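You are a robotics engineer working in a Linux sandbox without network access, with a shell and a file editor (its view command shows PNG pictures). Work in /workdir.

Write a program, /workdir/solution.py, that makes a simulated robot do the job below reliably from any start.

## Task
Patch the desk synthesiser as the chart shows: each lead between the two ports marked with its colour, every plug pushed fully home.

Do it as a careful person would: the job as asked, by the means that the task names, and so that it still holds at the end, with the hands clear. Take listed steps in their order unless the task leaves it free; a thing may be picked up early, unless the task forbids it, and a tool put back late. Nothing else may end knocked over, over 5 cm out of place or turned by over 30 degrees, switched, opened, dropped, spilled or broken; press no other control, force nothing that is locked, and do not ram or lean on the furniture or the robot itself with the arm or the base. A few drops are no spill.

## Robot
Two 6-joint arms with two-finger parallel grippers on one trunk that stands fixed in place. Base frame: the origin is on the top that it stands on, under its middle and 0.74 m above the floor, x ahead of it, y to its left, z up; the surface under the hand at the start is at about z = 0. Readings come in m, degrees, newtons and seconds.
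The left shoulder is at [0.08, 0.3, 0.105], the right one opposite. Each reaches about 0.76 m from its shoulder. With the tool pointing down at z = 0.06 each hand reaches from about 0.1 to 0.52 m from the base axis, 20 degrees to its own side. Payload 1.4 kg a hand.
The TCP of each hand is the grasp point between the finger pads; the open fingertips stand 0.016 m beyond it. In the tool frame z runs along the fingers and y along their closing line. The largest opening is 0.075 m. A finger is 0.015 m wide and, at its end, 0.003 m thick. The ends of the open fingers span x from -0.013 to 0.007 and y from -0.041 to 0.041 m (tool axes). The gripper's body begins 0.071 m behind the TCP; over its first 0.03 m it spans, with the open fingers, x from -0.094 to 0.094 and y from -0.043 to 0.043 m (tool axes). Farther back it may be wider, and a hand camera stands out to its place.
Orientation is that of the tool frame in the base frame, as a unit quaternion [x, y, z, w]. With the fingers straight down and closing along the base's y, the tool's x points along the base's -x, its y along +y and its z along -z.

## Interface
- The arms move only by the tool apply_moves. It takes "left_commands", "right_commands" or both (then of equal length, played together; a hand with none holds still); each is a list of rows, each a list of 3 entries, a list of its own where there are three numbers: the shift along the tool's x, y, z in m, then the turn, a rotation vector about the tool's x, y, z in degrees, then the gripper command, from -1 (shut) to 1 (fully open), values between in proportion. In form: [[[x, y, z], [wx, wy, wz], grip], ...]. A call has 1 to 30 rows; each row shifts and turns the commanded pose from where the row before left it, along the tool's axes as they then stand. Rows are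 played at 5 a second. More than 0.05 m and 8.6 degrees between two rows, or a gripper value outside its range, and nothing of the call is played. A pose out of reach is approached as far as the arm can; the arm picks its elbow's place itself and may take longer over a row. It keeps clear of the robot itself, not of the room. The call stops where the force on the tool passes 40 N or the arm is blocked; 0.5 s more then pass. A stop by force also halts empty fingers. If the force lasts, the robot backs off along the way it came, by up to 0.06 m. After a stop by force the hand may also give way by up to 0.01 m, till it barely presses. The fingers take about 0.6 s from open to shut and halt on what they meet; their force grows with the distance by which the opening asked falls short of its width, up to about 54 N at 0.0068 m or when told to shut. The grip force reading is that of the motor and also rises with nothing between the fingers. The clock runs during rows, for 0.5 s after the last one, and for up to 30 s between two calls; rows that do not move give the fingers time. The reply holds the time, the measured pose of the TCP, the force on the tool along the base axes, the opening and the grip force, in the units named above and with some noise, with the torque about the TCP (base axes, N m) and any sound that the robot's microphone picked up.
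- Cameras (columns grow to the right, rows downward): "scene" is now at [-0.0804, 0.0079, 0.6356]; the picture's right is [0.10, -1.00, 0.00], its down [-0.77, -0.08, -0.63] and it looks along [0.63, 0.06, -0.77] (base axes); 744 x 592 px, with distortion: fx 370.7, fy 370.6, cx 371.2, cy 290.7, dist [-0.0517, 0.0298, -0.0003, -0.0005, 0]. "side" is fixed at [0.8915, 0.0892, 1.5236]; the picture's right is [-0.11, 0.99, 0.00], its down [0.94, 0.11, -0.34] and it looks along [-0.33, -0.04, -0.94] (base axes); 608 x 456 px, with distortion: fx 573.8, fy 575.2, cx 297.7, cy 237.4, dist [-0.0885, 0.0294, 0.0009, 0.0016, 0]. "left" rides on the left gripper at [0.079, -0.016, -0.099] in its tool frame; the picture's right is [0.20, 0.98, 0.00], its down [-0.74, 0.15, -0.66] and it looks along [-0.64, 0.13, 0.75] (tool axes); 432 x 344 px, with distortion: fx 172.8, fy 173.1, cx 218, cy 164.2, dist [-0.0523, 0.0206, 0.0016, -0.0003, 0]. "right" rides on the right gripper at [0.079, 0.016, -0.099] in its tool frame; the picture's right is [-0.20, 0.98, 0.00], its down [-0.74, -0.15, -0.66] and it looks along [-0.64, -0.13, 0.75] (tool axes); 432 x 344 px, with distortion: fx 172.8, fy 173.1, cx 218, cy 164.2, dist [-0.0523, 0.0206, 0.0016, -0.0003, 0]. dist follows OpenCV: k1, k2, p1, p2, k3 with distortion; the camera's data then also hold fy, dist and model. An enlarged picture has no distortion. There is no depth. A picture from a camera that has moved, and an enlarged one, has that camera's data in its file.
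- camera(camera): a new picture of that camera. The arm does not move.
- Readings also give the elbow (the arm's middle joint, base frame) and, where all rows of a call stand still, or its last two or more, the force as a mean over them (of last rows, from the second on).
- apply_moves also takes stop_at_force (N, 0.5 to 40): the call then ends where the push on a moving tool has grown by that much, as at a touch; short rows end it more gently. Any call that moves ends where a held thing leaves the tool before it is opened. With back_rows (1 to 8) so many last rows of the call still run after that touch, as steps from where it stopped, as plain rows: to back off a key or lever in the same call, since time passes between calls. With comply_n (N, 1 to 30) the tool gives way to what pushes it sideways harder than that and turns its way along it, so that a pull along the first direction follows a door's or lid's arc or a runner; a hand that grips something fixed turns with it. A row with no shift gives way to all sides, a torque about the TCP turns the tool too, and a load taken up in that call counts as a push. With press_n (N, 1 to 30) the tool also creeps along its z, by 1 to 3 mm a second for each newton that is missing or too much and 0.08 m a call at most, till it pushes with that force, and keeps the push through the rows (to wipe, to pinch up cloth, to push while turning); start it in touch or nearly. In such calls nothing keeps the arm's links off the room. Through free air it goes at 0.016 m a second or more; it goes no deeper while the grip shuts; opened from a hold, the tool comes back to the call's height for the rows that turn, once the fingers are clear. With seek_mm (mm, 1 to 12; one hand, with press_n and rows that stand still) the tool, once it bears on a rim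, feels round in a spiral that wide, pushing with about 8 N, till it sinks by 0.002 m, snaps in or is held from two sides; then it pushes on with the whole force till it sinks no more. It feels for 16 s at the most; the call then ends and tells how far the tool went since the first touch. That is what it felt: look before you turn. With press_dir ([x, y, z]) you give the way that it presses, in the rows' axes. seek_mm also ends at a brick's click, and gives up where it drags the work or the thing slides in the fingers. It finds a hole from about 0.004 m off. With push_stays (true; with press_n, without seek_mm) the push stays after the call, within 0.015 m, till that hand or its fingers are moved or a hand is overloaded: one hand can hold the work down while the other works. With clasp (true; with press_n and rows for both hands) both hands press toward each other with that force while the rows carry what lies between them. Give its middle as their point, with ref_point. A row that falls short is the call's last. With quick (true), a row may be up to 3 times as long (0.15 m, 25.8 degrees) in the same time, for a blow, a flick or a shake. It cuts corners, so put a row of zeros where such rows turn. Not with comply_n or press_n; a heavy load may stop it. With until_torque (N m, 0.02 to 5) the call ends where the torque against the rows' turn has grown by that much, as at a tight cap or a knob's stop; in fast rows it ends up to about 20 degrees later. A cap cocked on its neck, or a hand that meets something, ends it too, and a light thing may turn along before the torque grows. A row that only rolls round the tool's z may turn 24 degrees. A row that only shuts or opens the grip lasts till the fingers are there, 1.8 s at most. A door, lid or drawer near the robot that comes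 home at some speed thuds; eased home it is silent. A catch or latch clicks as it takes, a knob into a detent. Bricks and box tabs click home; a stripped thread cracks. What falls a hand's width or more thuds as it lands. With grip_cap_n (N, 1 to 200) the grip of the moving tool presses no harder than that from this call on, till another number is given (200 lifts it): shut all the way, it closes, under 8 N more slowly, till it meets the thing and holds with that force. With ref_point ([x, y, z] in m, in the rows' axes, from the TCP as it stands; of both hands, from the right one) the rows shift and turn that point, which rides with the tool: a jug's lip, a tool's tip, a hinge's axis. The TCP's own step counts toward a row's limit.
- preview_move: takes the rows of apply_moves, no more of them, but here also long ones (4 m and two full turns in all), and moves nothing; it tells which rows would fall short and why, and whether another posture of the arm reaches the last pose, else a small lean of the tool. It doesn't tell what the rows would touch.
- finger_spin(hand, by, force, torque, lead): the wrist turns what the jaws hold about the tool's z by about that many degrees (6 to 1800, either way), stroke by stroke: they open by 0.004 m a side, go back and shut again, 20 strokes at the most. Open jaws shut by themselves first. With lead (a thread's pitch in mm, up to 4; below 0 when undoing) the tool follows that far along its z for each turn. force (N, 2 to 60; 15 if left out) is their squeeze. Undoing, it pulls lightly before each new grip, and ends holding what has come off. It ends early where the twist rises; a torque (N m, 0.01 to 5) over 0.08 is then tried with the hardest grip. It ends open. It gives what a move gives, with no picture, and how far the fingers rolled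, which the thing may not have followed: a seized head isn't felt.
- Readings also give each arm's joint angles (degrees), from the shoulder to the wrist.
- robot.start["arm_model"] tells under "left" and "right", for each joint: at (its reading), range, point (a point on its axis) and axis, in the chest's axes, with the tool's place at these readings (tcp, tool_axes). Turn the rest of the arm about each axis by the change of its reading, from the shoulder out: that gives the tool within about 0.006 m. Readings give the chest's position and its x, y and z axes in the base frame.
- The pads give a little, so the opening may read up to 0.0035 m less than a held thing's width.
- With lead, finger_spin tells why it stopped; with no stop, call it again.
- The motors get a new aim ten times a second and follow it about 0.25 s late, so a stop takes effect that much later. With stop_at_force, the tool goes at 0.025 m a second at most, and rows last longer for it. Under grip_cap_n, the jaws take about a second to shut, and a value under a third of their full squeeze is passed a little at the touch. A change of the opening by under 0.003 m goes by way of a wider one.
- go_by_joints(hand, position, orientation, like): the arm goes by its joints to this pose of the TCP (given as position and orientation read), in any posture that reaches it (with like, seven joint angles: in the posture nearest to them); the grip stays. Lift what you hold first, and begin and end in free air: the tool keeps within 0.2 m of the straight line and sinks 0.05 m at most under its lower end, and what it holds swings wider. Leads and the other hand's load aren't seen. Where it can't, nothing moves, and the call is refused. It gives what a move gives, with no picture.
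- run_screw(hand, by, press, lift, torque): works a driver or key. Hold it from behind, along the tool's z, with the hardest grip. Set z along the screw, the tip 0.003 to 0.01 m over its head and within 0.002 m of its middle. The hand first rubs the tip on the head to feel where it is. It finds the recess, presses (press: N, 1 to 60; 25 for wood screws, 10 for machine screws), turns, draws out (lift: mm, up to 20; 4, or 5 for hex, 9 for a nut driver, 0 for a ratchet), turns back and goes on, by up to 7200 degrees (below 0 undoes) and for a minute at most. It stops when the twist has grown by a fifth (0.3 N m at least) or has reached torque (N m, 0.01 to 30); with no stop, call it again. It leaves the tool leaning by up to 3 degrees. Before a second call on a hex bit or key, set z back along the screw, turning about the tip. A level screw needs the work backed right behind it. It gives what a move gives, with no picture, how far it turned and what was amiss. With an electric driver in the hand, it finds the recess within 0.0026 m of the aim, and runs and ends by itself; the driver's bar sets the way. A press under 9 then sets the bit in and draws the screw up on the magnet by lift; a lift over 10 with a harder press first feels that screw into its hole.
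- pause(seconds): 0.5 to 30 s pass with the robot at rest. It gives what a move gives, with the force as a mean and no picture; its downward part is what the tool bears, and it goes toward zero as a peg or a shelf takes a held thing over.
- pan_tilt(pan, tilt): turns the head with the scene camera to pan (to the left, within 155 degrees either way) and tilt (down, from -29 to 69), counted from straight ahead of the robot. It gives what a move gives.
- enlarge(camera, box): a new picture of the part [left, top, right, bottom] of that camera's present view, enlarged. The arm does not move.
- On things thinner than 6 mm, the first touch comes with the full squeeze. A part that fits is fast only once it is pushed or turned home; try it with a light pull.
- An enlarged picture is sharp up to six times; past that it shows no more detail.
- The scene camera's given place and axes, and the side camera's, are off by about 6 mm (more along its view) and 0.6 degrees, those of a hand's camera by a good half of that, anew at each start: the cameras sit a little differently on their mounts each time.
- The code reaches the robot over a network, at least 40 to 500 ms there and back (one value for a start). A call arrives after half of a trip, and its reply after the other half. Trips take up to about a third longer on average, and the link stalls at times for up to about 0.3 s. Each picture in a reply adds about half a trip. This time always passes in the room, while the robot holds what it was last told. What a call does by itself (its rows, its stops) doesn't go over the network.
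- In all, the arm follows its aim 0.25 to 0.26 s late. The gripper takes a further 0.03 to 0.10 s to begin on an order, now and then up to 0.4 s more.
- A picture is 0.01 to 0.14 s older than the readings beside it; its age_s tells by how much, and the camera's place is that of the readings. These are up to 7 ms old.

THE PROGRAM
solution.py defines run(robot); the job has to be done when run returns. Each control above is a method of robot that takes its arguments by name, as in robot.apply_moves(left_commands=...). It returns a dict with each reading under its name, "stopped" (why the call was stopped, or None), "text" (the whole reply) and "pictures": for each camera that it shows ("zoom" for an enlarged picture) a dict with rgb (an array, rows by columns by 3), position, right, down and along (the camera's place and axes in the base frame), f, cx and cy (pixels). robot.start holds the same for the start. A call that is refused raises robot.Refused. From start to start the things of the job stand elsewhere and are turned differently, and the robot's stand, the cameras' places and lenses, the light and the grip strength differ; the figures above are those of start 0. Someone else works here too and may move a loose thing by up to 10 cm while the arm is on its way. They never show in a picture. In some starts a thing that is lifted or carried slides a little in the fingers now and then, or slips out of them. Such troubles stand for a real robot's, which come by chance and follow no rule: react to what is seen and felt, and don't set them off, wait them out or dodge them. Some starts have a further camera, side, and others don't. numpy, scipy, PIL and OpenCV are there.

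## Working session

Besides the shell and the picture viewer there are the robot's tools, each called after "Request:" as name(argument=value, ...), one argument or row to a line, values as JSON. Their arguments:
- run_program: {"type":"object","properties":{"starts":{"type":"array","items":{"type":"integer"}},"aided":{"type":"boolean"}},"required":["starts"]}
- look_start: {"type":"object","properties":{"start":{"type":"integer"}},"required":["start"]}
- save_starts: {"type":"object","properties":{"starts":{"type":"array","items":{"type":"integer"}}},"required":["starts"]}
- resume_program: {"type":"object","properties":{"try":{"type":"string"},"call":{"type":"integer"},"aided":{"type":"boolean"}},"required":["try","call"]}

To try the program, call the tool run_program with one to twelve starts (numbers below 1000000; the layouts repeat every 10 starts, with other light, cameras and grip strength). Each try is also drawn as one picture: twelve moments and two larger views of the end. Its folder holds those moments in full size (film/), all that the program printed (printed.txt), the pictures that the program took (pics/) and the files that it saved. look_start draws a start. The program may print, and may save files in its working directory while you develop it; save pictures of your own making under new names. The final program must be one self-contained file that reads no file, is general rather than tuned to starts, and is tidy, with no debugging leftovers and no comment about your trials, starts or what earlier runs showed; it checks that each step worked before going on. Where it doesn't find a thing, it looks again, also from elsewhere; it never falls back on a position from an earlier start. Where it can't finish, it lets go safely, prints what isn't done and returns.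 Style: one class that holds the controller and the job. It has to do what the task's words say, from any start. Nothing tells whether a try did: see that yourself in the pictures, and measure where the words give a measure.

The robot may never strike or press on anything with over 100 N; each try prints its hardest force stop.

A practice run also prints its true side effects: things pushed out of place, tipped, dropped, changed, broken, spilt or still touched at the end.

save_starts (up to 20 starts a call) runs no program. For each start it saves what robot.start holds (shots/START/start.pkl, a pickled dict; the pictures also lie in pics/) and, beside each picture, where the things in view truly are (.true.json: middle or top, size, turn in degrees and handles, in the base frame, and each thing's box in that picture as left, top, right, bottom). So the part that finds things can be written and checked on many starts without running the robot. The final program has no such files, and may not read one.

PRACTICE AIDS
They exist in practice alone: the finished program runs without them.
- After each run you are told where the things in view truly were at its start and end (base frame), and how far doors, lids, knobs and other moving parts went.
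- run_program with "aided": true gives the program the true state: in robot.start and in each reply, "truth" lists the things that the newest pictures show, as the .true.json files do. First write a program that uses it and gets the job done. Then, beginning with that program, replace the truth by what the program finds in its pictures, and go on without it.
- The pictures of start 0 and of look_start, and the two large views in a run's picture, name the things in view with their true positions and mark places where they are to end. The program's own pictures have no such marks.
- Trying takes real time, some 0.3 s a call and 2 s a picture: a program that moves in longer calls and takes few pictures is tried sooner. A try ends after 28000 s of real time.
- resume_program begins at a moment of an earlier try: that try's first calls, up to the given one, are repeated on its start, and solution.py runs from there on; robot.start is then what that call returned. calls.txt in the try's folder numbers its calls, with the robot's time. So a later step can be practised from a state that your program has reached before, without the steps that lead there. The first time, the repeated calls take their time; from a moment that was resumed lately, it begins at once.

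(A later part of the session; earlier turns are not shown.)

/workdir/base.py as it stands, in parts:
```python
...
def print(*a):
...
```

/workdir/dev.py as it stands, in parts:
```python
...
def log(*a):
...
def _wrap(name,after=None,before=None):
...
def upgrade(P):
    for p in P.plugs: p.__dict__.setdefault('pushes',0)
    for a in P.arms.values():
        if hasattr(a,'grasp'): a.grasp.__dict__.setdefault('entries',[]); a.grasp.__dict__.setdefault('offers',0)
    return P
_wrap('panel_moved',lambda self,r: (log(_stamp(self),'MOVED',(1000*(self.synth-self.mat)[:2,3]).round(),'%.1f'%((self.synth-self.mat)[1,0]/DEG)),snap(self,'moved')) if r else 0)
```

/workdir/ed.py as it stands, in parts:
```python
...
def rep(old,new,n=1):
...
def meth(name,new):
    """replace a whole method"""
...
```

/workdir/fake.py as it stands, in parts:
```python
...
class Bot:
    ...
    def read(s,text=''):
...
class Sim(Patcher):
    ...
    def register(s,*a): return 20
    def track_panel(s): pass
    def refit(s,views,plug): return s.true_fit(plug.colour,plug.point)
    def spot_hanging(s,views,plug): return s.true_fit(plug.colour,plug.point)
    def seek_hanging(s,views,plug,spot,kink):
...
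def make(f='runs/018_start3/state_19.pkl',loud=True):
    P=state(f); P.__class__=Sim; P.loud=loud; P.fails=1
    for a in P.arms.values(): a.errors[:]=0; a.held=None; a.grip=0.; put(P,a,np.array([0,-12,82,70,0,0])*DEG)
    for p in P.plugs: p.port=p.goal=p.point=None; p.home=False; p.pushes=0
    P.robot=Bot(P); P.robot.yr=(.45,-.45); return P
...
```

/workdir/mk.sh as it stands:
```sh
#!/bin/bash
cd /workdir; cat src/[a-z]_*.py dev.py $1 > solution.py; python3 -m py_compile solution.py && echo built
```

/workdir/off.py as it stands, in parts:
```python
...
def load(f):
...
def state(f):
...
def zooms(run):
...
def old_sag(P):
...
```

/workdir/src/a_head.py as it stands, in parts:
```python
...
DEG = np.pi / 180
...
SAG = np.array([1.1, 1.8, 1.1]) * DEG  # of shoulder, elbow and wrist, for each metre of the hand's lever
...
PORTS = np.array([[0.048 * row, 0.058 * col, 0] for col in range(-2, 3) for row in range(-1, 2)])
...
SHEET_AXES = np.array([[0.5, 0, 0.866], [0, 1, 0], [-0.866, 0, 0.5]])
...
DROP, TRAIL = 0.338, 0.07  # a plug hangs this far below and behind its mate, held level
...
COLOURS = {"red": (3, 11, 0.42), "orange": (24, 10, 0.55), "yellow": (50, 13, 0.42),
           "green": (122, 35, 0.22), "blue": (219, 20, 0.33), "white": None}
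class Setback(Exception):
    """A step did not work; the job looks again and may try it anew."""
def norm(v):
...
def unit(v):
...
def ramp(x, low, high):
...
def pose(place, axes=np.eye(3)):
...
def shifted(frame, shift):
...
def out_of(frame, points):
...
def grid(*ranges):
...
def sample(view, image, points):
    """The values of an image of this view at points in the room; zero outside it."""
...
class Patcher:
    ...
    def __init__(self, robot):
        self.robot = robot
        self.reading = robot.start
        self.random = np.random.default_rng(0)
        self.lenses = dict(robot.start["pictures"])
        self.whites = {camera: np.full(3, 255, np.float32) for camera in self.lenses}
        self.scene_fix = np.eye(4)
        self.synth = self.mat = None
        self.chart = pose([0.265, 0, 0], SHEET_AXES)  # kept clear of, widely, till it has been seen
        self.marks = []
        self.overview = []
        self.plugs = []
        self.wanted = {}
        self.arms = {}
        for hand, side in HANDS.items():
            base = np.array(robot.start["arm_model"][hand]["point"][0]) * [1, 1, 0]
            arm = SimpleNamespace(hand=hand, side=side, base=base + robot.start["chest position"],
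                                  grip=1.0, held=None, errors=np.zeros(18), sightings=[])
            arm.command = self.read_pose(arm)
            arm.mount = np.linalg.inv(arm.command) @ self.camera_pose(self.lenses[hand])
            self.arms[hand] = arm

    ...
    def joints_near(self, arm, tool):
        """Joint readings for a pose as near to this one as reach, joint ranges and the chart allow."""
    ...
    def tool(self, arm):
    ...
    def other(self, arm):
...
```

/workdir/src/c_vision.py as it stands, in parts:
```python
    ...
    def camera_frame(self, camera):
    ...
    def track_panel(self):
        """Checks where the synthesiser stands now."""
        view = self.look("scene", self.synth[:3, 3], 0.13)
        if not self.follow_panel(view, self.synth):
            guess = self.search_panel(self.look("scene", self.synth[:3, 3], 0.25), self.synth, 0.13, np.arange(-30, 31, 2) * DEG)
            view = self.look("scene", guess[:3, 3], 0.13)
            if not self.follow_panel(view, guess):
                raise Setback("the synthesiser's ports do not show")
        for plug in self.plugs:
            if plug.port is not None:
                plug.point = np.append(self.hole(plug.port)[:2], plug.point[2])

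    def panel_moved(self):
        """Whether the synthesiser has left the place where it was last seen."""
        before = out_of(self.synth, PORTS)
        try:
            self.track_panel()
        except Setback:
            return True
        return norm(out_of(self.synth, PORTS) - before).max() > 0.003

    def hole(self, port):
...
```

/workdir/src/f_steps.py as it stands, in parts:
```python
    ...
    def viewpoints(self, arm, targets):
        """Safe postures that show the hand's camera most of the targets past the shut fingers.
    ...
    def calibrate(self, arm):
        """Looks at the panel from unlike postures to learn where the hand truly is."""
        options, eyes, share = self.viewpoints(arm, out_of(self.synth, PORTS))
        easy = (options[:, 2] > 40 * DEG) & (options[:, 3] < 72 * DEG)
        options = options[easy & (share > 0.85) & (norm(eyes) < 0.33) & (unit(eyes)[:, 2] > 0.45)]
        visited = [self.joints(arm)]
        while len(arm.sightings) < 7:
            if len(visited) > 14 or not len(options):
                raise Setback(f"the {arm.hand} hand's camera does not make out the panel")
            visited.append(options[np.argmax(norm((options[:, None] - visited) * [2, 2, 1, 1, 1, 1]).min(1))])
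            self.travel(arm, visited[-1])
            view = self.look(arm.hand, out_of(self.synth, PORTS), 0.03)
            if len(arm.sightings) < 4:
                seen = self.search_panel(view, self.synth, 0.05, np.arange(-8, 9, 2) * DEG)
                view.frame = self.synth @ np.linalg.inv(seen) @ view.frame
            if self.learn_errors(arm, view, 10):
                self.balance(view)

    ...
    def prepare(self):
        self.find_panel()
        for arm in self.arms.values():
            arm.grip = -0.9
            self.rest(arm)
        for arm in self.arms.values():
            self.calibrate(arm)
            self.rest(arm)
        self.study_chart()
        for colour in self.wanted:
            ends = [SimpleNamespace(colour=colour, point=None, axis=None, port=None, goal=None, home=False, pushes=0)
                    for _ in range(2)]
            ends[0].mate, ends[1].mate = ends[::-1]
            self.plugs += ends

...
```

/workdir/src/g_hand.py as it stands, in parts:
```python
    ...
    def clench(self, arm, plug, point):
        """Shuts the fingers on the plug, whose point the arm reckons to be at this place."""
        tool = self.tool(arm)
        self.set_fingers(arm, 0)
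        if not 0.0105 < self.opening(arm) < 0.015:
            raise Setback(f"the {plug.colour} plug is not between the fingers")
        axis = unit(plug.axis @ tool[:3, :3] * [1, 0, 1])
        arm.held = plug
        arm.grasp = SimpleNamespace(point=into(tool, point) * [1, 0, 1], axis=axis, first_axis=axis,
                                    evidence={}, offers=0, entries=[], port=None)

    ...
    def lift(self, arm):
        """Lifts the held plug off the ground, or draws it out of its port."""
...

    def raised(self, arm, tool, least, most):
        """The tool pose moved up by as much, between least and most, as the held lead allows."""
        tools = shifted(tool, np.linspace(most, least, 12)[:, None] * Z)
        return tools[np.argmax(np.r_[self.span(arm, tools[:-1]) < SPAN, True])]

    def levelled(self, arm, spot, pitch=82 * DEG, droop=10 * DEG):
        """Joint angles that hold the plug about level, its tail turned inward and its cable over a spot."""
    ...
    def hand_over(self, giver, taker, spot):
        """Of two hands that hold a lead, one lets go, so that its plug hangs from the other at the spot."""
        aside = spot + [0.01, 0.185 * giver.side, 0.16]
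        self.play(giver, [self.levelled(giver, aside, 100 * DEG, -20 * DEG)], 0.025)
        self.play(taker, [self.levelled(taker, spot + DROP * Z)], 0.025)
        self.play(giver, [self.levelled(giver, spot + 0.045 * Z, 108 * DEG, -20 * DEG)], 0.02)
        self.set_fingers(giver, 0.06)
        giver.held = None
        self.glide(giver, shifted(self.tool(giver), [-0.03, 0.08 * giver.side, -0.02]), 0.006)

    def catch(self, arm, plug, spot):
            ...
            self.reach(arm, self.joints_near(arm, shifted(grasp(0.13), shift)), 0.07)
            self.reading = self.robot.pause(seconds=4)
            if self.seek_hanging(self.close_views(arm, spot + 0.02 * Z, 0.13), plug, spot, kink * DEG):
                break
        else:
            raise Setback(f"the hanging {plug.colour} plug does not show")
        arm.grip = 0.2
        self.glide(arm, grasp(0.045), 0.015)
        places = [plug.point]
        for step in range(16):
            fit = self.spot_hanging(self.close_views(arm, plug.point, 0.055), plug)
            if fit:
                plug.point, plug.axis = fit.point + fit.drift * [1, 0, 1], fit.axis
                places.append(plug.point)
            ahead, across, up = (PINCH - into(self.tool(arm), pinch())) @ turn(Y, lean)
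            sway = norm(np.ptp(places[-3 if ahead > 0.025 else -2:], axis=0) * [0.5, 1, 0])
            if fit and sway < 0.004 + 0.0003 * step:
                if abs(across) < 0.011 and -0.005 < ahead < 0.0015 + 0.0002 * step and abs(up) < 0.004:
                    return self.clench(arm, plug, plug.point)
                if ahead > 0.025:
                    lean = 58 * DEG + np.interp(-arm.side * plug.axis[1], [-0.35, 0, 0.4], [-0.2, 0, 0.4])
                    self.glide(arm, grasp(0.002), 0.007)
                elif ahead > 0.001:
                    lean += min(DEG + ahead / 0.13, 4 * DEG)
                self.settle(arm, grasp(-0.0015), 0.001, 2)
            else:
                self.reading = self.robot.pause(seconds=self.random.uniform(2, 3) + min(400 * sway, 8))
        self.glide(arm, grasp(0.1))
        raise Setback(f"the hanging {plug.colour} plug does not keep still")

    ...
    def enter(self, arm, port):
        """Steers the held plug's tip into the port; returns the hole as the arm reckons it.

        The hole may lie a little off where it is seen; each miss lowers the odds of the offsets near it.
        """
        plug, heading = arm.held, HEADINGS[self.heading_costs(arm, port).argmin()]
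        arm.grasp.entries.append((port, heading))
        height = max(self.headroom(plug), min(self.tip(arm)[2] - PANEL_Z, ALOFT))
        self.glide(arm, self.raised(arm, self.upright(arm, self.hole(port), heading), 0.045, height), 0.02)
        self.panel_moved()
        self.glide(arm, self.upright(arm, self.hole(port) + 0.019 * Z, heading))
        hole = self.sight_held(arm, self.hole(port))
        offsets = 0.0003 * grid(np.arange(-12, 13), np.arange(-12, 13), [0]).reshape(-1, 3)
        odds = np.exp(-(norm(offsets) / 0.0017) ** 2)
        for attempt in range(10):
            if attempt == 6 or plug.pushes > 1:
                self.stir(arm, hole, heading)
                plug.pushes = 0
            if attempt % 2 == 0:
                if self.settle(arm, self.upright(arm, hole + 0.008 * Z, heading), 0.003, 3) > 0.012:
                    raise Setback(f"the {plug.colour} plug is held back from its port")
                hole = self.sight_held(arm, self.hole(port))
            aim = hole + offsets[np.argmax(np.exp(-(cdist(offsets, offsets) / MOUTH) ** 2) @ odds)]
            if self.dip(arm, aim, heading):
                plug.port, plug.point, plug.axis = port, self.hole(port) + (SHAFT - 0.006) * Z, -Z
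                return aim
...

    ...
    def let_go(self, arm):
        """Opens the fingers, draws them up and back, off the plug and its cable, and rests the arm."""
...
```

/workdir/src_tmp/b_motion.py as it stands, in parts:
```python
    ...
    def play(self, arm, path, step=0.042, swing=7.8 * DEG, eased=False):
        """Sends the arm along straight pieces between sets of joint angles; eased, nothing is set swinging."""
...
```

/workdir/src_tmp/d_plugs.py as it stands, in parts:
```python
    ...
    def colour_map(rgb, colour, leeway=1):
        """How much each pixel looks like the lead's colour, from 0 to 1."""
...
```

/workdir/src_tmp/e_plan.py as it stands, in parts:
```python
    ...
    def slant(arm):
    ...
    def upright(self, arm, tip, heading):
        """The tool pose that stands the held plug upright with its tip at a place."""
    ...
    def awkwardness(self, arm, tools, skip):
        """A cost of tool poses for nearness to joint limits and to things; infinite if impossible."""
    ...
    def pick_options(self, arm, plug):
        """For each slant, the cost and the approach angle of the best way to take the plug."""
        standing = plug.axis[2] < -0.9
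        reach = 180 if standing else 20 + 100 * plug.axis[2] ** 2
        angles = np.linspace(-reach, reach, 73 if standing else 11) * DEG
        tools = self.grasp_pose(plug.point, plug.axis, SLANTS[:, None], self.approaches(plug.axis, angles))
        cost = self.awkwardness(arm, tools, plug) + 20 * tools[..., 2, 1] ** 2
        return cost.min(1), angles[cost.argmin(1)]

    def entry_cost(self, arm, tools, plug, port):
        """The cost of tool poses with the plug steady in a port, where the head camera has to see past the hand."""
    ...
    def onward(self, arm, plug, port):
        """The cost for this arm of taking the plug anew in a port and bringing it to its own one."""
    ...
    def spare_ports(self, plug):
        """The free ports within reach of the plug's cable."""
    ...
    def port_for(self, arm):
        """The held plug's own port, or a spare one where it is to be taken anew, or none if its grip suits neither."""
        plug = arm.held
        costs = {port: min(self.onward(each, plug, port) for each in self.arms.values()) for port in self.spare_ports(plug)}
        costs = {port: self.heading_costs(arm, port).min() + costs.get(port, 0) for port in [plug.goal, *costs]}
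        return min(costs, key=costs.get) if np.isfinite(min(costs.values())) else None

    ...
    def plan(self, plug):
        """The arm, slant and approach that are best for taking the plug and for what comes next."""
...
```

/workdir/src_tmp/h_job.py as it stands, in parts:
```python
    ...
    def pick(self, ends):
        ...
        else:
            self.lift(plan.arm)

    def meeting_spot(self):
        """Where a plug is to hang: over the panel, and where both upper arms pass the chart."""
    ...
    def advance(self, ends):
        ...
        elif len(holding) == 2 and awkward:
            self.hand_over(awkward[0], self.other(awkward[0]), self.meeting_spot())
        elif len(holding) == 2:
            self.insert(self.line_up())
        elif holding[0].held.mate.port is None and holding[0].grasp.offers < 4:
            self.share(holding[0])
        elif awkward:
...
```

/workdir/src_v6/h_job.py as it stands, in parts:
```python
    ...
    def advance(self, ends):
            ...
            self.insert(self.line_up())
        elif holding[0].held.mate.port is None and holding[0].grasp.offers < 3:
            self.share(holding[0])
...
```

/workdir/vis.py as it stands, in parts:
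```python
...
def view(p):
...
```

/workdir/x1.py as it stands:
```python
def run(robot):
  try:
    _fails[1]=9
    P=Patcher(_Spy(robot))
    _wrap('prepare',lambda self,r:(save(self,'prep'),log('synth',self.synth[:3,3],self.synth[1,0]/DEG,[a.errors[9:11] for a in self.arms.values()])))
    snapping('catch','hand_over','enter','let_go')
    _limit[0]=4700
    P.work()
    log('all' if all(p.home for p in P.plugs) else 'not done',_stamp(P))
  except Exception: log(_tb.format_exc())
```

```bash
cd /workdir && cat > p1.py <<'EOF'
from ed import *
# 1. crowding
rep("""        self.wanted = {}
        self.arms = {}""","""        self.wanted = {}
        self.crowding = np.zeros(len(PORTS))
        self.arms = {}""")
rep('''        """Checks where the synthesiser stands now."""''','''        """Checks where the synthesiser stands now; returns the view."""''')
rep("""                plug.point = np.append(self.hole(plug.port)[:2], plug.point[2])

""","""                plug.point = np.append(self.hole(plug.port)[:2], plug.point[2])
        return view

""")
meth('panel_moved','''
    def panel_moved(self, least=0.003):
        """Whether the synthesiser has left the place where it was last seen."""
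        before = out_of(self.synth, PORTS)
        try:
            self.track_panel()
        except Setback:
            return True
        return norm(out_of(self.synth, PORTS) - before).max() > least

    def watch_loops(self, view):
        """Notes how much the loops of the finished leads are in the way round each port."""
        room = out_of(self.synth, PORTS[:, None] + grid(*[np.linspace(-0.024, 0.024, 33)] * 2, [0, 0.03]).reshape(-1, 3))
        colours = [plug.colour for plug in self.plugs[::2] if plug.home and plug.mate.home and COLOURS[plug.colour]]
        cables = sum(sample(view, self.colour_map(view.rgb, colour), room).mean(1) for colour in colours)
        self.crowding = np.maximum(self.crowding, cables)
''')
rep("""        costs = {port: min(self.onward(each, plug, port) for each in self.arms.values()) for port in self.spare_ports(plug)}
""","""        costs = {port: min(self.onward(each, plug, port) for each in self.arms.values()) + 25 * self.crowding[port]
                 for port in self.spare_ports(plug)}
""")
rep("""        self.track_panel()
        choices = [plug""","""        self.watch_loops(self.track_panel())
        choices = [plug""")
# 2. snag
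meth('glide','''
    def glide(self, arm, goal, step=0.012, share=1.0):
        """Moves the tool along a straight line, all the way or a share of it."""
        start = self.tool(arm)
        change = Rotation.from_matrix(start[:3, :3].T @ goal[:3, :3]).as_rotvec()
        shares = np.linspace(0, share, 6)[1:, None]
        poses = pose(start[:3, 3] + shares * (goal - start)[:3, 3],
                     start[:3, :3] @ Rotation.from_rotvec(shares * change).as_matrix())
        self.play(arm, [self.joints_near(arm, each) for each in poses], step, 6 * DEG)
''')
rep("""                                    evidence={}, offers=0, entries=[], port=None)""",
"""                                    evidence={}, offers=0, entries=[], port=None, source=plug.port, origin=tool)""")
rep("""        self.glide(arm, self.raised(arm, self.upright(arm, self.hole(port), heading), 0.045, height), 0.02)
        self.panel_moved()
""","""        self.carry(arm, self.raised(arm, self.upright(arm, self.hole(port), heading), 0.045, height))
""")
rep("""    def raised(self, arm, tool, least, most):""",'''    def carry(self, arm, goal):
        """Takes the held plug across the panel.

        One that comes out of a port goes in steps. If the synthesiser follows, the fingers
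        have shut round a cable too, and the plug is laid down where it came from.
        """
        grasp = arm.grasp
        steps = 1 if grasp.source is None else int(norm((goal - self.tool(arm))[:2, 3]) / 0.035) + 1
        for left in range(steps, 0, -1):
            self.glide(arm, goal, 0.02, 1 / left)
            if self.panel_moved(0.006) and grasp.source is not None:
                self.give_up(arm)

    def give_up(self, arm):
        """Lays the held plug down on the panel where it was drawn out."""
        plug, grasp = arm.held, arm.grasp
        self.crowding[grasp.source] += 0.2
        self.glide(arm, shifted(grasp.origin, 0.025 * Z))
        plug.point = None
        self.let_go(arm)
        raise Setback(f"a cable was caught up with the {plug.colour} plug")

    def raised(self, arm, tool, least, most):''')
EOF
python3 p1.py && sed -n 40,80p off.py; ls runs/037_start65/*.pkl; grep -n -e enter -e take -e SAVED -e ' plan ' runs/037_start65/log.txt | sed -n 1,60p | cut -c1-190
```

```text
    if run not in _casts: _casts[run]=pickle.load(open(run+'/cast.pkl','rb'))
    cast,m=_casts[run]
    for v in vs: v.rgb=np.ascontiguousarray(cv2.imread(m[v.n])[...,::-1].astype('f4')/255/(cast[v.camera] if wb else 1),'f4'); v.layers={}
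    return P,kind,vs,args,truth
def zooms(run):
    calls=[int(l.split()[0]) for l in open(f'{run}/calls.txt') if 'enlarge' in l]
    fs=sorted(glob.glob(f'{run}/pics/*zoom.png'),key=lambda f:int(f.split('/')[-1].split('_')[0]))
    return dict(zip(calls[::-1],fs[::-1]))
def old_sag(P):
    if not hasattr(P,'crowding'):
        for a in P.arms.values(): a.errors[6:9]-=SAG
    return P
def loadc(f):
    kind,vs,args,truth,st=pickle.load(open(f,'rb')); run=f.split('/fits/')[0]
    P=state(run+'/state_prep.pkl'); P.__dict__.update(st); m=zooms(run)
    for v in vs: v.rgb=np.ascontiguousarray(cv2.imread(m[v.n])[...,::-1].astype('f4')/P.whites[v.camera],'f4'); v.layers={}
    return old_sag(P),kind,vs,args,truth
runs/037_start65/state_113.pkl
runs/037_start65/state_150.pkl
runs/037_start65/state_187.pkl
runs/037_start65/state_235.pkl
runs/037_start65/state_249.pkl
runs/037_start65/state_267.pkl
runs/037_start65/state_273.pkl
runs/037_start65/state_293.pkl
runs/037_start65/state_336.pkl
runs/037_start65/state_379.pkl
runs/037_start65/state_397.pkl
runs/037_start65/state_42.pkl
runs/037_start65/state_423.pkl
runs/037_start65/state_449.pkl
runs/037_start65/state_472.pkl
runs/037_start65/state_494.pkl
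runs/037_start65/state_516.pkl
runs/037_start65/state_58.pkl
runs/037_start65/state_584.pkl
runs/037_start65/state_645.pkl
runs/037_start65/state_698.pkl
runs/037_start65/state_704.pkl
runs/037_start65/state_740.pkl
runs/037_start65/state_746.pkl
runs/037_start65/state_794.pkl
runs/037_start65/state_817.pkl
runs/037_start65/state_88.pkl
runs/037_start65/state_888.pkl
runs/037_start65/state_94.pkl
runs/037_start65/state_976.pkl
runs/037_start65/state_prep.pkl
56:[#42 t91 r115] SAVED prep
58:[#42 t91 r115] SAVED 42
63:    plan blue@[0.488  0.1213 0.021 ] ax [-0.13 -0.97  0.18] port None goal 13 -> left slant 90 angle -5 cost 12.6
64:    plan blue@[0.488  0.1213 0.021 ] ax [-0.13 -0.97  0.18] port None goal 13 -> left slant 90 angle -5 cost 12.6
65:    plan blue@[0.535  0.1214 0.0213] ax [-0.16 -0.97  0.19] port None goal 13 -> left slant 90 angle -9 cost 13.2
66:[#48 t91 r127] take blue@[0.488  0.1213 0.021 ] ax [-0.13 -0.97  0.18] port None
67:    plan blue@[0.488  0.1213 0.021 ] ax [-0.13 -0.97  0.18] port None goal 13 -> left slant 90 angle -5 cost 12.6
70:    plan blue@[0.489  0.1215 0.0205] ax [-0.11 -0.98  0.18] port None goal 13 -> left slant 90 angle -5 cost 12.6
79:[#58 t108 r140] SAVED 58
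101:[#88 t161 r261] SAVED 88
106:[#94 t179 r291] SAVED 94
122:[#113 t208 r374] SAVED 113
131:[#118 t219 r403] enter right 4
169:[#150 t252 r473] SAVED 150
178:[#155 t259 r491] enter right 10
216:[#187 t294 r584] SAVED 187
221:[#189 t294 r592] enter left 13
268:[#235 t341 r679] SAVED 235
273:    plan green@[ 0.2501 -0.5504  0.007 ] ax [ 0.87 -0.48 -0.  ] port None goal 1 -> right slant -75 angle 0 cost 12.8
274:    plan green@[ 0.2501 -0.5504  0.007 ] ax [ 0.87 -0.48 -0.  ] port None goal 1 -> right slant -75 angle 0 cost 12.8
275:    plan green@[ 0.2266 -0.5923  0.007 ] ax [ 0.88 -0.48  0.  ] port None goal 1 -> right slant -75 angle 0 cost 12.8
276:[#241 t341 r690] take green@[ 0.2501 -0.5504  0.007 ] ax [ 0.87 -0.48 -0.  ] port None
277:    plan green@[ 0.2501 -0.5504  0.007 ] ax [ 0.87 -0.48 -0.  ] port None goal 1 -> right slant -75 angle 0 cost 12.8
280:    plan green@[ 0.25   -0.5506  0.007 ] ax [ 0.88 -0.48 -0.  ] port None goal 1 -> right slant -75 angle 0 cost 12.8
287:[#249 t355 r700] SAVED 249
301:[#267 t389 r756] SAVED 267
306:[#273 t406 r785] SAVED 273
324:[#293 t433 r855] SAVED 293
333:[#298 t442 r876] enter left 9
372:[#336 t479 r964] SAVED 336
377:[#338 t479 r970] enter right 1
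419:[#379 t521 r1067] SAVED 379
421:    plan green@[ 0.4015 -0.0286  0.0663] ax [-0. -0. -1.] port 9 goal 3 -> right slant 46 angle 45 cost 0.6
422:[#380 t521 r1068] take green@[ 0.4015 -0.0286  0.0663] ax [-0. -0. -1.] port 9
423:    plan green@[ 0.4015 -0.0286  0.0663] ax [-0. -0. -1.] port 9 goal 3 -> right slant 46 angle 45 cost 0.6
427:    plan green@[ 0.4015 -0.0286  0.0663] ax [-0. -0. -1.] port 9 goal 3 -> right slant 46 angle 45 cost 0.6
441:[#397 t541 r1126] SAVED 397
446:[#399 t541 r1138] enter right 3
467:[#423 t568 r1257] SAVED 423
472:[#425 t568 r1268] enter right 0
493:[#449 t596 r1402] SAVED 449
498:[#451 t596 r1411] enter right 4
517:[#472 t616 r1537] SAVED 472
541:[#494 t646 r1645] SAVED 494
543:    plan green@[ 0.4072 -0.6865  0.055 ] ax [-0. -0. -1.] port 1 goal 1 -> right slant 46 angle 0 cost 1.1
544:[#495 t646 r1647] take green@[ 0.4072 -0.6865  0.055 ] ax [-0. -0. -1.] port 1
545:    plan green@[ 0.4072 -0.6865  0.055 ] ax [-0. -0. -1.] port 1 goal 1 -> right slant 46 angle 0 cost 1.1
549:    plan green@[ 0.4072 -0.6865  0.055 ] ax [-0. -0. -1.] port 1 goal 1 -> right slant 46 angle 0 cost 1.1
568:[#516 t670 r1708] SAVED 516
607:[#584 t819 r2076] SAVED 584
641:[#645 t946 r2325] SAVED 645
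680:[#698 t1014 r2563] SAVED 698
685:[#704 t1029 r2605] SAVED 704
710:[#740 t1089 r2759] SAVED 740
715:[#746 t1102 r2798] SAVED 746
720:[#748 t1102 r2804] enter right 1
766:[#794 t1155 r2973] SAVED 794
768:    plan green@[ 0.4084 -0.6858  0.055 ] ax [-0. -0. -1.] port 1 goal 1 -> right slant 46 angle 5 cost 1.2
769:[#795 t1155 r2974] take green@[ 0.4084 -0.6858  0.055 ] ax [-0. -0. -1.] port 1
770:    plan green@[ 0.4084 -0.6858  0.055 ] ax [-0. -0. -1.] port 1 goal 1 -> right slant 46 angle 5 cost 1.2
```

```bash
cd /workdir && cat > p1.py <<'EOF'
from ed import *
meth('carry','''
    def carry(self, arm, goal):
        """Takes the held plug across the panel.

        From port to port it goes in steps. If the synthesiser follows, the fingers have shut
        round another cable too, and the plug is laid down where it was drawn out.
        """
        plug, grasp = arm.held, arm.grasp
        wary = None not in (grasp.source, plug.mate.port)
        for steps in range(1 + wary * int(norm((goal - self.tool(arm))[:2, 3]) / 0.035), 0, -1):
            self.glide(arm, goal, 0.02, 1 / steps)
            if self.panel_moved(0.006) and wary:
                self.crowding[grasp.source] += 0.2
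                self.glide(arm, shifted(grasp.origin, 0.025 * Z))
                plug.point = None
                self.let_go(arm)
                raise Setback(f"a cable was caught up with the {plug.colour} plug")
''')
meth('give_up','')
rep("""                elif ahead > 0.001:
                    lean += min(DEG + ahead / 0.13, 4 * DEG)
""","""                else:
                    chases += 1
                    lean += max(min(DEG + ahead / 0.13, 4 * DEG) * (ahead > 0.001), 3 * DEG * (chases > 2))
""")
rep("""        places = [plug.point]
""","""        places, chases = [plug.point], 0
""")
rep("holding[0].grasp.offers < 4","holding[0].grasp.offers < 3")
rep("""            self.hand_over(awkward[0], self.other(awkward[0]), self.meeting_spot())""",
"""            giver = max(awkward, key=lambda arm: arm.grasp.offers)
            self.hand_over(giver, self.other(giver), self.meeting_spot())""")
rep("""        aside = spot + [0.01, 0.185 * giver.side, 0.16]
        self.play(giver, [self.levelled(giver, aside, 100 * DEG, -20 * DEG)], 0.025)
        self.play(taker, [self.levelled(taker, spot + DROP * Z)], 0.025)
        self.play(giver, [self.levelled(giver, spot + 0.045 * Z, 108 * DEG, -20 * DEG)], 0.02)
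""","""        if self.tool(taker)[2, 3] < 0.5:
            aside = spot + [0.01, 0.185 * giver.side, 0.16]
            self.play(giver, [self.levelled(giver, aside, 100 * DEG, -20 * DEG)], 0.025)
            self.play(taker, [self.levelled(taker, spot + DROP * Z)], 0.025)
            self.play(giver, [self.levelled(giver, spot + 0.045 * Z, 108 * DEG, -20 * DEG)], 0.02)
""")
rep("""        cost = self.awkwardness(arm, tools, plug) + 20 * tools[..., 2, 1] ** 2
""","""        cost = self.awkwardness(arm, tools, plug) + 20 * tools[..., 2, 1] ** 2
        if plug.port is not None and plug.mate.port is None:
            cost += sum(3 * ramp(np.cos(angles - angle), 0.3, 1) for angle in plug.draws)
""")
rep('''        """For each slant, the cost and the approach angle of the best way to take the plug."""''',
'''        """For each slant, the cost and the approach angle of the best way to take the plug.

        A plug that is drawn out again to raise its mate is taken from a new side, so that the cable hangs another way.
        """''')
rep("""        else:
            self.lift(plan.arm)
""","""        else:
            if plug.port is not None and plug.mate.port is None:
                plug.draws.append(plan.angle)
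            self.lift(plan.arm)
""")
rep("""            ends = [SimpleNamespace(colour=colour, point=None, axis=None, port=None, goal=None, home=False, pushes=0)
                    for _ in range(2)]""","""            ends = [SimpleNamespace(colour=colour, point=None, axis=None, port=None, goal=None,
                                    home=False, pushes=0, draws=[]) for _ in range(2)]""")
EOF
python3 p1.py
python3 - <<'EOF'
s=open('/workdir/dev.py').read()
s=s.replace("""    for p in P.plugs: p.__dict__.setdefault('pushes',0)
""","""    for p in P.plugs: p.__dict__.setdefault('pushes',0); p.__dict__.setdefault('draws',[])
    if not hasattr(P,'crowding'):
        P.crowding=np.zeros(15)
        for a in P.arms.values(): a.errors[6:9]-=SAG
""").replace("a.grasp.__dict__.setdefault('offers',0)","a.grasp.__dict__.setdefault('offers',0); a.grasp.__dict__.setdefault('source',None)")
s=s.replace("_wrap('panel_moved',lambda self,r:","_wrap('panel_moved',lambda self,r,*a:")
s+="_wrap('watch_loops',lambda self,r,v: log('    crowding',(25*self.crowding).round(1)))\n"
s+="_wrap('learn_errors',lambda self,r,arm,v,least: log('      learn',arm.hand,r,len(arm.sightings)) if least<10 else 0)\n"
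open('/workdir/dev.py','w').write(s)
s=open('/workdir/fake.py').read()
s=s.replace("    def track_panel(s): pass\n","    def track_panel(s): pass\n    def watch_loops(s,v): pass\n")
s=s.replace("p.home=False; p.pushes=0","p.home=False; p.pushes=0; p.draws=[]").replace("P.loud=loud; P.fails=1","P.loud=loud; P.fails=1; P.crowding=np.zeros(15)").replace("a.errors[:]=0; a.held","a.errors[:]=0; a.errors[6:9]=-SAG; a.held")
open('/workdir/fake.py','w').write(s)
EOF
cat > k16.py <<'EOF'
from off import *
import sys,re
for run in sorted(glob.glob('runs/037_start*')):
    L=open(run+'/log.txt').read(); m=zooms(run)
    saved=[int(x) for x in re.findall(r'SAVED (\d+)',L)]
    crowd=np.zeros(15); out=[]
    for n in saved:
        P=old_sag(state(f'{run}/state_{n}.pkl')); P.crowding=crowd
        for p in P.plugs: p.draws=[]
        held=[a for a in P.arms.values() if a.held]
        if not held:
            if n+1 not in m: continue
            f=m[n+1]; j=json.load(open(f[:-4]+'.json'))
            v=SimpleNamespace(camera='scene',frame=P.camera_frame('scene'),rgb=np.ascontiguousarray(cv2.imread(f)[...,::-1].astype('f4')/P.whites['scene'],'f4'),f=j['f'],centre=np.array([j['cx'],j['cy']]))
            P.watch_loops(v); crowd=P.crowding
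        elif len(held)==2 or held[0].held.mate.port is not None:
            for a in held:
                if 0<P.slant(a)<77*DEG:
                    P.crowding=0*crowd; p0=P.port_for(a)
                    if p0 is not None and p0!=a.held.goal:
                        P.crowding=crowd; p1=P.port_for(a); out.append(f'{a.held.colour[0]}{a.held.goal}:{p0}({25*crowd[p0]:.1f})>{p1}({25*crowd[p1]:.1f})')
    print(run[-2:],' '.join(out),(25*crowd).round(1),flush=True)
EOF
OMP_NUM_THREADS=1 timeout 550 python3 k16.py & OMP_NUM_THREADS=1 python3 fake.py blue; wait
```

```text
59 b10:4(0.0)>4(0.0) y8:2(2.3)>5(0.4) [5.  8.  2.3 4.3 3.2 4.4 4.2 3.1 6.3 6.7 7.8 4.5 2.5 6.3 2.4]
60 b10:4(0.0)>4(0.0) y8:2(2.3)>5(0.0) w7:2(2.3)>2(2.3) w7:2(2.3)>2(2.3) [4.7 7.3 2.3 4.5 3.1 4.4 4.3 3.3 6.6 6.9 7.9 4.  2.8 6.5 2.8]
  take    l  t9 slant 53 [ 11  41  72  67 -38 -77] limit 12.7 gap 0.1 hands 454.2 brush -0.0 pull -0.0
  lift    l  t11 slant 53 [ 11  38  66  76 -38 -77] limit 10.8 gap 16.5 hands 501.6 brush -0.0 pull -0.0
  hang    l  t28 slant 53 [-45   6  40  36   7 101] limit 7.0 gap 32.0 hands 267.5 brush -0.0 pull -0.2
    seek [  6. -21.  -0.]
  catch   r  t63 slant 58 [ 25  14  54  77  50 -51] limit 1.1 gap -2.4 hands 132.1 brush -0.0 pull -0.2
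  hover   l  t67 slant 53 [-15   6  64  80 -46  52] limit 6.6 gap 147.7 hands 67.0 brush -0.0 pull -0.1
  hover   r  t68 slant 58 [ 21  17  53  80  52 -54] limit 7.0 gap 163.5 hands 115.6 brush -0.0 pull -0.0
  hover   l  t69 slant 53 [-18  11  59  78 -45  48] limit 7.6 gap 164.7 hands 103.6 brush -0.0 pull -0.0
  enter   r 3 t80 slant 58 [ 22  13  96  35  49 -47] limit 15.1 gap 23.3 hands 102.9 brush -0.0 pull -0.1
  push    r  t86 slant 58 [ 22  14  98  33  49 -47] limit 35.0 gap 18.8 hands 134.7 brush -0.0 pull -0.1
  regrip  r  t86 slant 58 [ 22  14  98  33  49 -47] 
  let_go  r  t95 None [  0 -12  82  70   0   0] limit 2.9 gap 4.8 hands 115.1 brush -0.0 pull -0.1
  enter   l 13 t106 slant 53 [ -9  15  89  47 -47  54] limit 2.0 gap 35.0 hands 342.5 brush -0.0 pull -0.1
  push    l  t118 slant 53 [ -9  17  93  43 -47  54] limit 37.4 gap 12.6 hands 405.2 brush -0.0 pull -0.0
  let_go  l  t131 None [  0 -12  82  70   0   0] limit 0.7 gap 5.0 hands 394.0 brush -0.0 pull -0.0
  take    l  t142 slant 40 [-37  29  66  58 -31  46] limit 1.4 gap 0.4 hands 219.6 brush -0.0 pull -0.1
  lift    l  t150 slant 40 [-37  32  37  83 -31  46] limit 4.3 gap 28.9 hands 195.3 brush -0.0 pull -0.1
  enter   l 10 t163 slant 34 [-24  25  68  64 -25  46] limit 0.1 gap 33.5 hands 207.6 brush -0.0 pull -0.1
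  push    l  t175 slant 34 [-24  25  73  59 -25  46] limit 23.7 gap 15.2 hands 313.4 brush -0.0 pull -0.1
  let_go  l  t188 None [  0 -12  82  70   0   0] limit 0.9 gap 4.7 hands 300.5 brush -0.0 pull -0.1
49.105499029159546
62 b10:4(0.0)>4(0.0) g3:9(0.6)>6(0.0) g3:9(0.6)>6(0.0) y8:2(3.5)>5(0.6) w7:2(4.0)>2(4.0) [5.8 9.  4.4 5.3 5.5 6.5 4.2 3.3 4.9 5.  5.8 3.3 0.6 4.4 2.8]
63 b10:3(0.0)>3(0.0) y8:2(2.2)>5(0.0) w7:2(2.2)>2(2.2) w7:2(2.2)>2(2.2) [3.7 6.5 2.2 4.2 3.2 4.2 4.2 3.1 6.2 6.5 7.5 4.2 1.9 6.6 2.9]
64 b10:4(0.0)>4(0.0) y8:2(2.3)>5(0.0) w7:2(2.3)>2(2.3) w7:2(2.3)>2(2.3) [3.7 6.6 2.3 4.2 3.2 4.2 4.1 3.1 6.3 6.2 6.7 4.7 2.6 6.8 3.1]
65 b10:4(0.0)>4(0.0) b10:4(0.0)>4(0.0) g3:9(1.4)>6(0.0) g3:9(1.4)>6(0.0) g3:0(0.0)>0(0.0) g3:4(0.0)>4(0.0) g3:5(0.0)>5(0.0) [0.  0.5 0.  4.8 0.8 1.1 3.9 3.8 4.1 2.4 6.7 3.9 2.4 6.4 3.3]
66 b10:4(0.0)>4(0.0) g3:9(0.6)>6(0.0) y8:2(2.3)>5(0.0) w7:0(2.5)>2(2.3) [2.5 5.9 2.3 5.8 2.5 4.2 4.1 3.1 6.1 5.  6.1 4.2 0.6 4.4 2.7]
67 b10:4(0.0)>4(0.0) y8:2(3.1)>0(0.6) w7:2(3.1)>0(0.6) w7:2(3.1)>0(0.6) [0.6 4.4 3.4 4.3 3.1 7.1 4.3 4.  7.6 5.  6.2 5.1 4.9 6.  3.6]
69 b10:4(0.0)>4(0.0) y8:2(2.6)>5(0.4) w7:2(2.6)>2(2.6) [5.2 8.1 2.6 4.3 3.5 4.4 4.2 3.2 6.5 5.1 6.3 4.3 0.6 4.5 2.9]
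71 b10:3(0.0)>3(0.0) y8:0(0.7)>0(0.7) w7:0(0.7)>0(0.7) [0.7 4.3 3.2 4.2 3.4 6.6 4.1 3.3 6.2 5.  7.7 7.  0.7 4.5 3.2]
75 b10:4(0.0)>4(0.0) g3:9(0.6)>9(0.6) g3:9(0.6)>9(0.6) y8:2(3.8)>0(0.6) r6:12(0.6)>12(0.6) w7:0(0.7)>0(0.7) w7:0(0.7)>0(0.7) [0.7 4.9 3.8 4.5 3.5 8.  4.2 3.1 5.  4.8 5.1 4.6 0.6 4.4 2.9]
78 b10:4(0.0)>4(0.0) g3:9(0.6)>6(0.0) g3:9(0.6)>6(0.0) y8:2(3.3)>5(0.6) w7:2(3.3)>2(3.3) [4.4 7.6 3.3 4.3 3.3 4.9 4.2 3.1 6.2 5.1 6.1 4.5 0.6 4.4 2.7]
```

```bash
cd /workdir && cat > k17.py <<'EOF'
from off import *
for run in sorted(glob.glob('runs/037_start*')):
    P=state(run+'/state_prep.pkl'); P.wanted={}; P.chart=pose([0.265, 0, 0], SHEET_AXES); P.plugs=[]; out=[]
    for a in P.arms.values():
        a.errors[:]=0
        options, eyes, share = P.viewpoints(a, out_of(P.synth, PORTS))
        easy = (options[:, 2] > 40 * DEG) & (options[:, 3] < 72 * DEG)
        ok=(share > 0.85) & (norm(eyes) < 0.33) & (unit(eyes)[:, 2] > 0.45)
        o=options[easy&ok]
        out.append(f'{ok.sum()}>{len(o)} {(np.ptp(o,axis=0)/DEG).round()}')
    print(run[-2:],*out)
EOF
OMP_NUM_THREADS=1 python3 k17.py
```

```text
59 27>23 [ 33.  43.  60.  76.  67. 200.] 25>22 [ 28.  50.  72. 120.  60. 112.]
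60 24>20 [ 33.  39.  60.  54.  73. 200.] 27>24 [ 28.  50.  72. 120.  60. 112.]
62 27>20 [ 30.  42.  60. 112.  60. 213.] 27>19 [ 23.  43.  58. 123.  54. 191.]
63 28>23 [ 33.  43.  60.  76.  67. 200.] 25>22 [ 25.  50.  72. 120.  60. 112.]
64 29>21 [ 32.  41.  60. 111.  71. 196.] 28>19 [ 24.  43.  48.  65.  54. 207.]
65 11>9 [17. 47. 56. 55. 35. 77.] 27>19 [ 41.  46.  51.  67.  74. 170.]
66 23>17 [ 33.  36.  60.  52.  53. 200.] 29>26 [ 31.  48.  76. 123.  63. 132.]
67 27>22 [ 30.  47.  68.  85.  57. 214.] 18>16 [ 20.  43.  53.  70.  52. 202.]
69 25>18 [ 30.  41.  60. 111.  66. 196.] 30>20 [ 24.  46.  58. 123.  54. 212.]
71 27>22 [ 32.  43.  75.  80.  72. 177.] 30>29 [ 23.  52.  57. 120.  64. 128.]
75 18>16 [ 16.  62.  74. 109.  46. 140.] 41>31 [ 39.  40.  66. 103.  74. 215.]
78 33>25 [ 30.  41.  60. 111.  67. 213.] 29>20 [ 25.  46.  58. 116.  55. 196.]
```

```bash
cd /workdir && cat > p1.py <<'EOF'
from ed import *
rep("""        options, eyes, share = self.viewpoints(arm, out_of(self.synth, PORTS))
        easy = (options[:, 2] > 40 * DEG) & (options[:, 3] < 72 * DEG)
        options = options[easy & (share > 0.85) & (norm(eyes) < 0.33) & (unit(eyes)[:, 2] > 0.45)]
        visited = [self.joints(arm)]
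""","""        options, visited = np.zeros((0, 6)), [self.joints(arm)]
        for _ in range(5):
            joints, eyes, share = self.viewpoints(arm, out_of(self.synth, PORTS))
            easy = (joints[:, 2] > 40 * DEG) & (joints[:, 3] < 72 * DEG)
            options = np.r_[options, joints[easy & (share > 0.85) & (norm(eyes) < 0.33) & (unit(eyes)[:, 2] > 0.45)]]
            if len(options) > 15:
                break
""")
EOF
python3 p1.py && rm -rf src_v9 && cp -r src src_v9 && ./mk.sh x1.py && python3 -m pyflakes --version; df -h /workdir | tail -1; du -sh runs
```

```text
built
/dev/vda        252G   64G   18G  79% /
62G	runs
python3.13: No module named pyflakes
```

```bash
cd /workdir && for r in $(ls runs | cut -c1-3 | sort -u); do echo -n "$r:$(du -scm runs/${r}_* | tail -1 | cut -f1) "; done; ls runs/037_start65
```

```text
002:8 003:13 004:9 005:18 006:31 007:179 008:12 009:41 010:32 011:25 012:6 013:6 014:17 015:10 016:102 017:7 018:95 019:208 020:12 021:14 022:19 023:53 024:26 025:34 026:981 027:1753 028:8821 029:5 030:14 031:69 032:9136 033:29 034:6 035:15725 036:13490 037:12253 calls.txt
film
film.png
fits
log.txt
pics
printed.txt
snaps
solution.py
state_113.pkl
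state_150.pkl
state_187.pkl
state_235.pkl
state_249.pkl
state_267.pkl
state_273.pkl
state_293.pkl
state_336.pkl
state_379.pkl
state_397.pkl
state_42.pkl
state_423.pkl
state_449.pkl
state_472.pkl
state_494.pkl
state_516.pkl
state_58.pkl
state_584.pkl
state_645.pkl
state_698.pkl
state_704.pkl
state_740.pkl
state_746.pkl
state_794.pkl
state_817.pkl
state_88.pkl
state_888.pkl
state_94.pkl
state_976.pkl
state_prep.pkl
```

```bash
cd /workdir && for r in 026 027 028 032 035 036; do rm -rf runs/${r}_start*/pics runs/${r}_start*/fits; done; df -h /workdir | tail -1
```

```text
/dev/vda        252G   22G   60G  27% /
```

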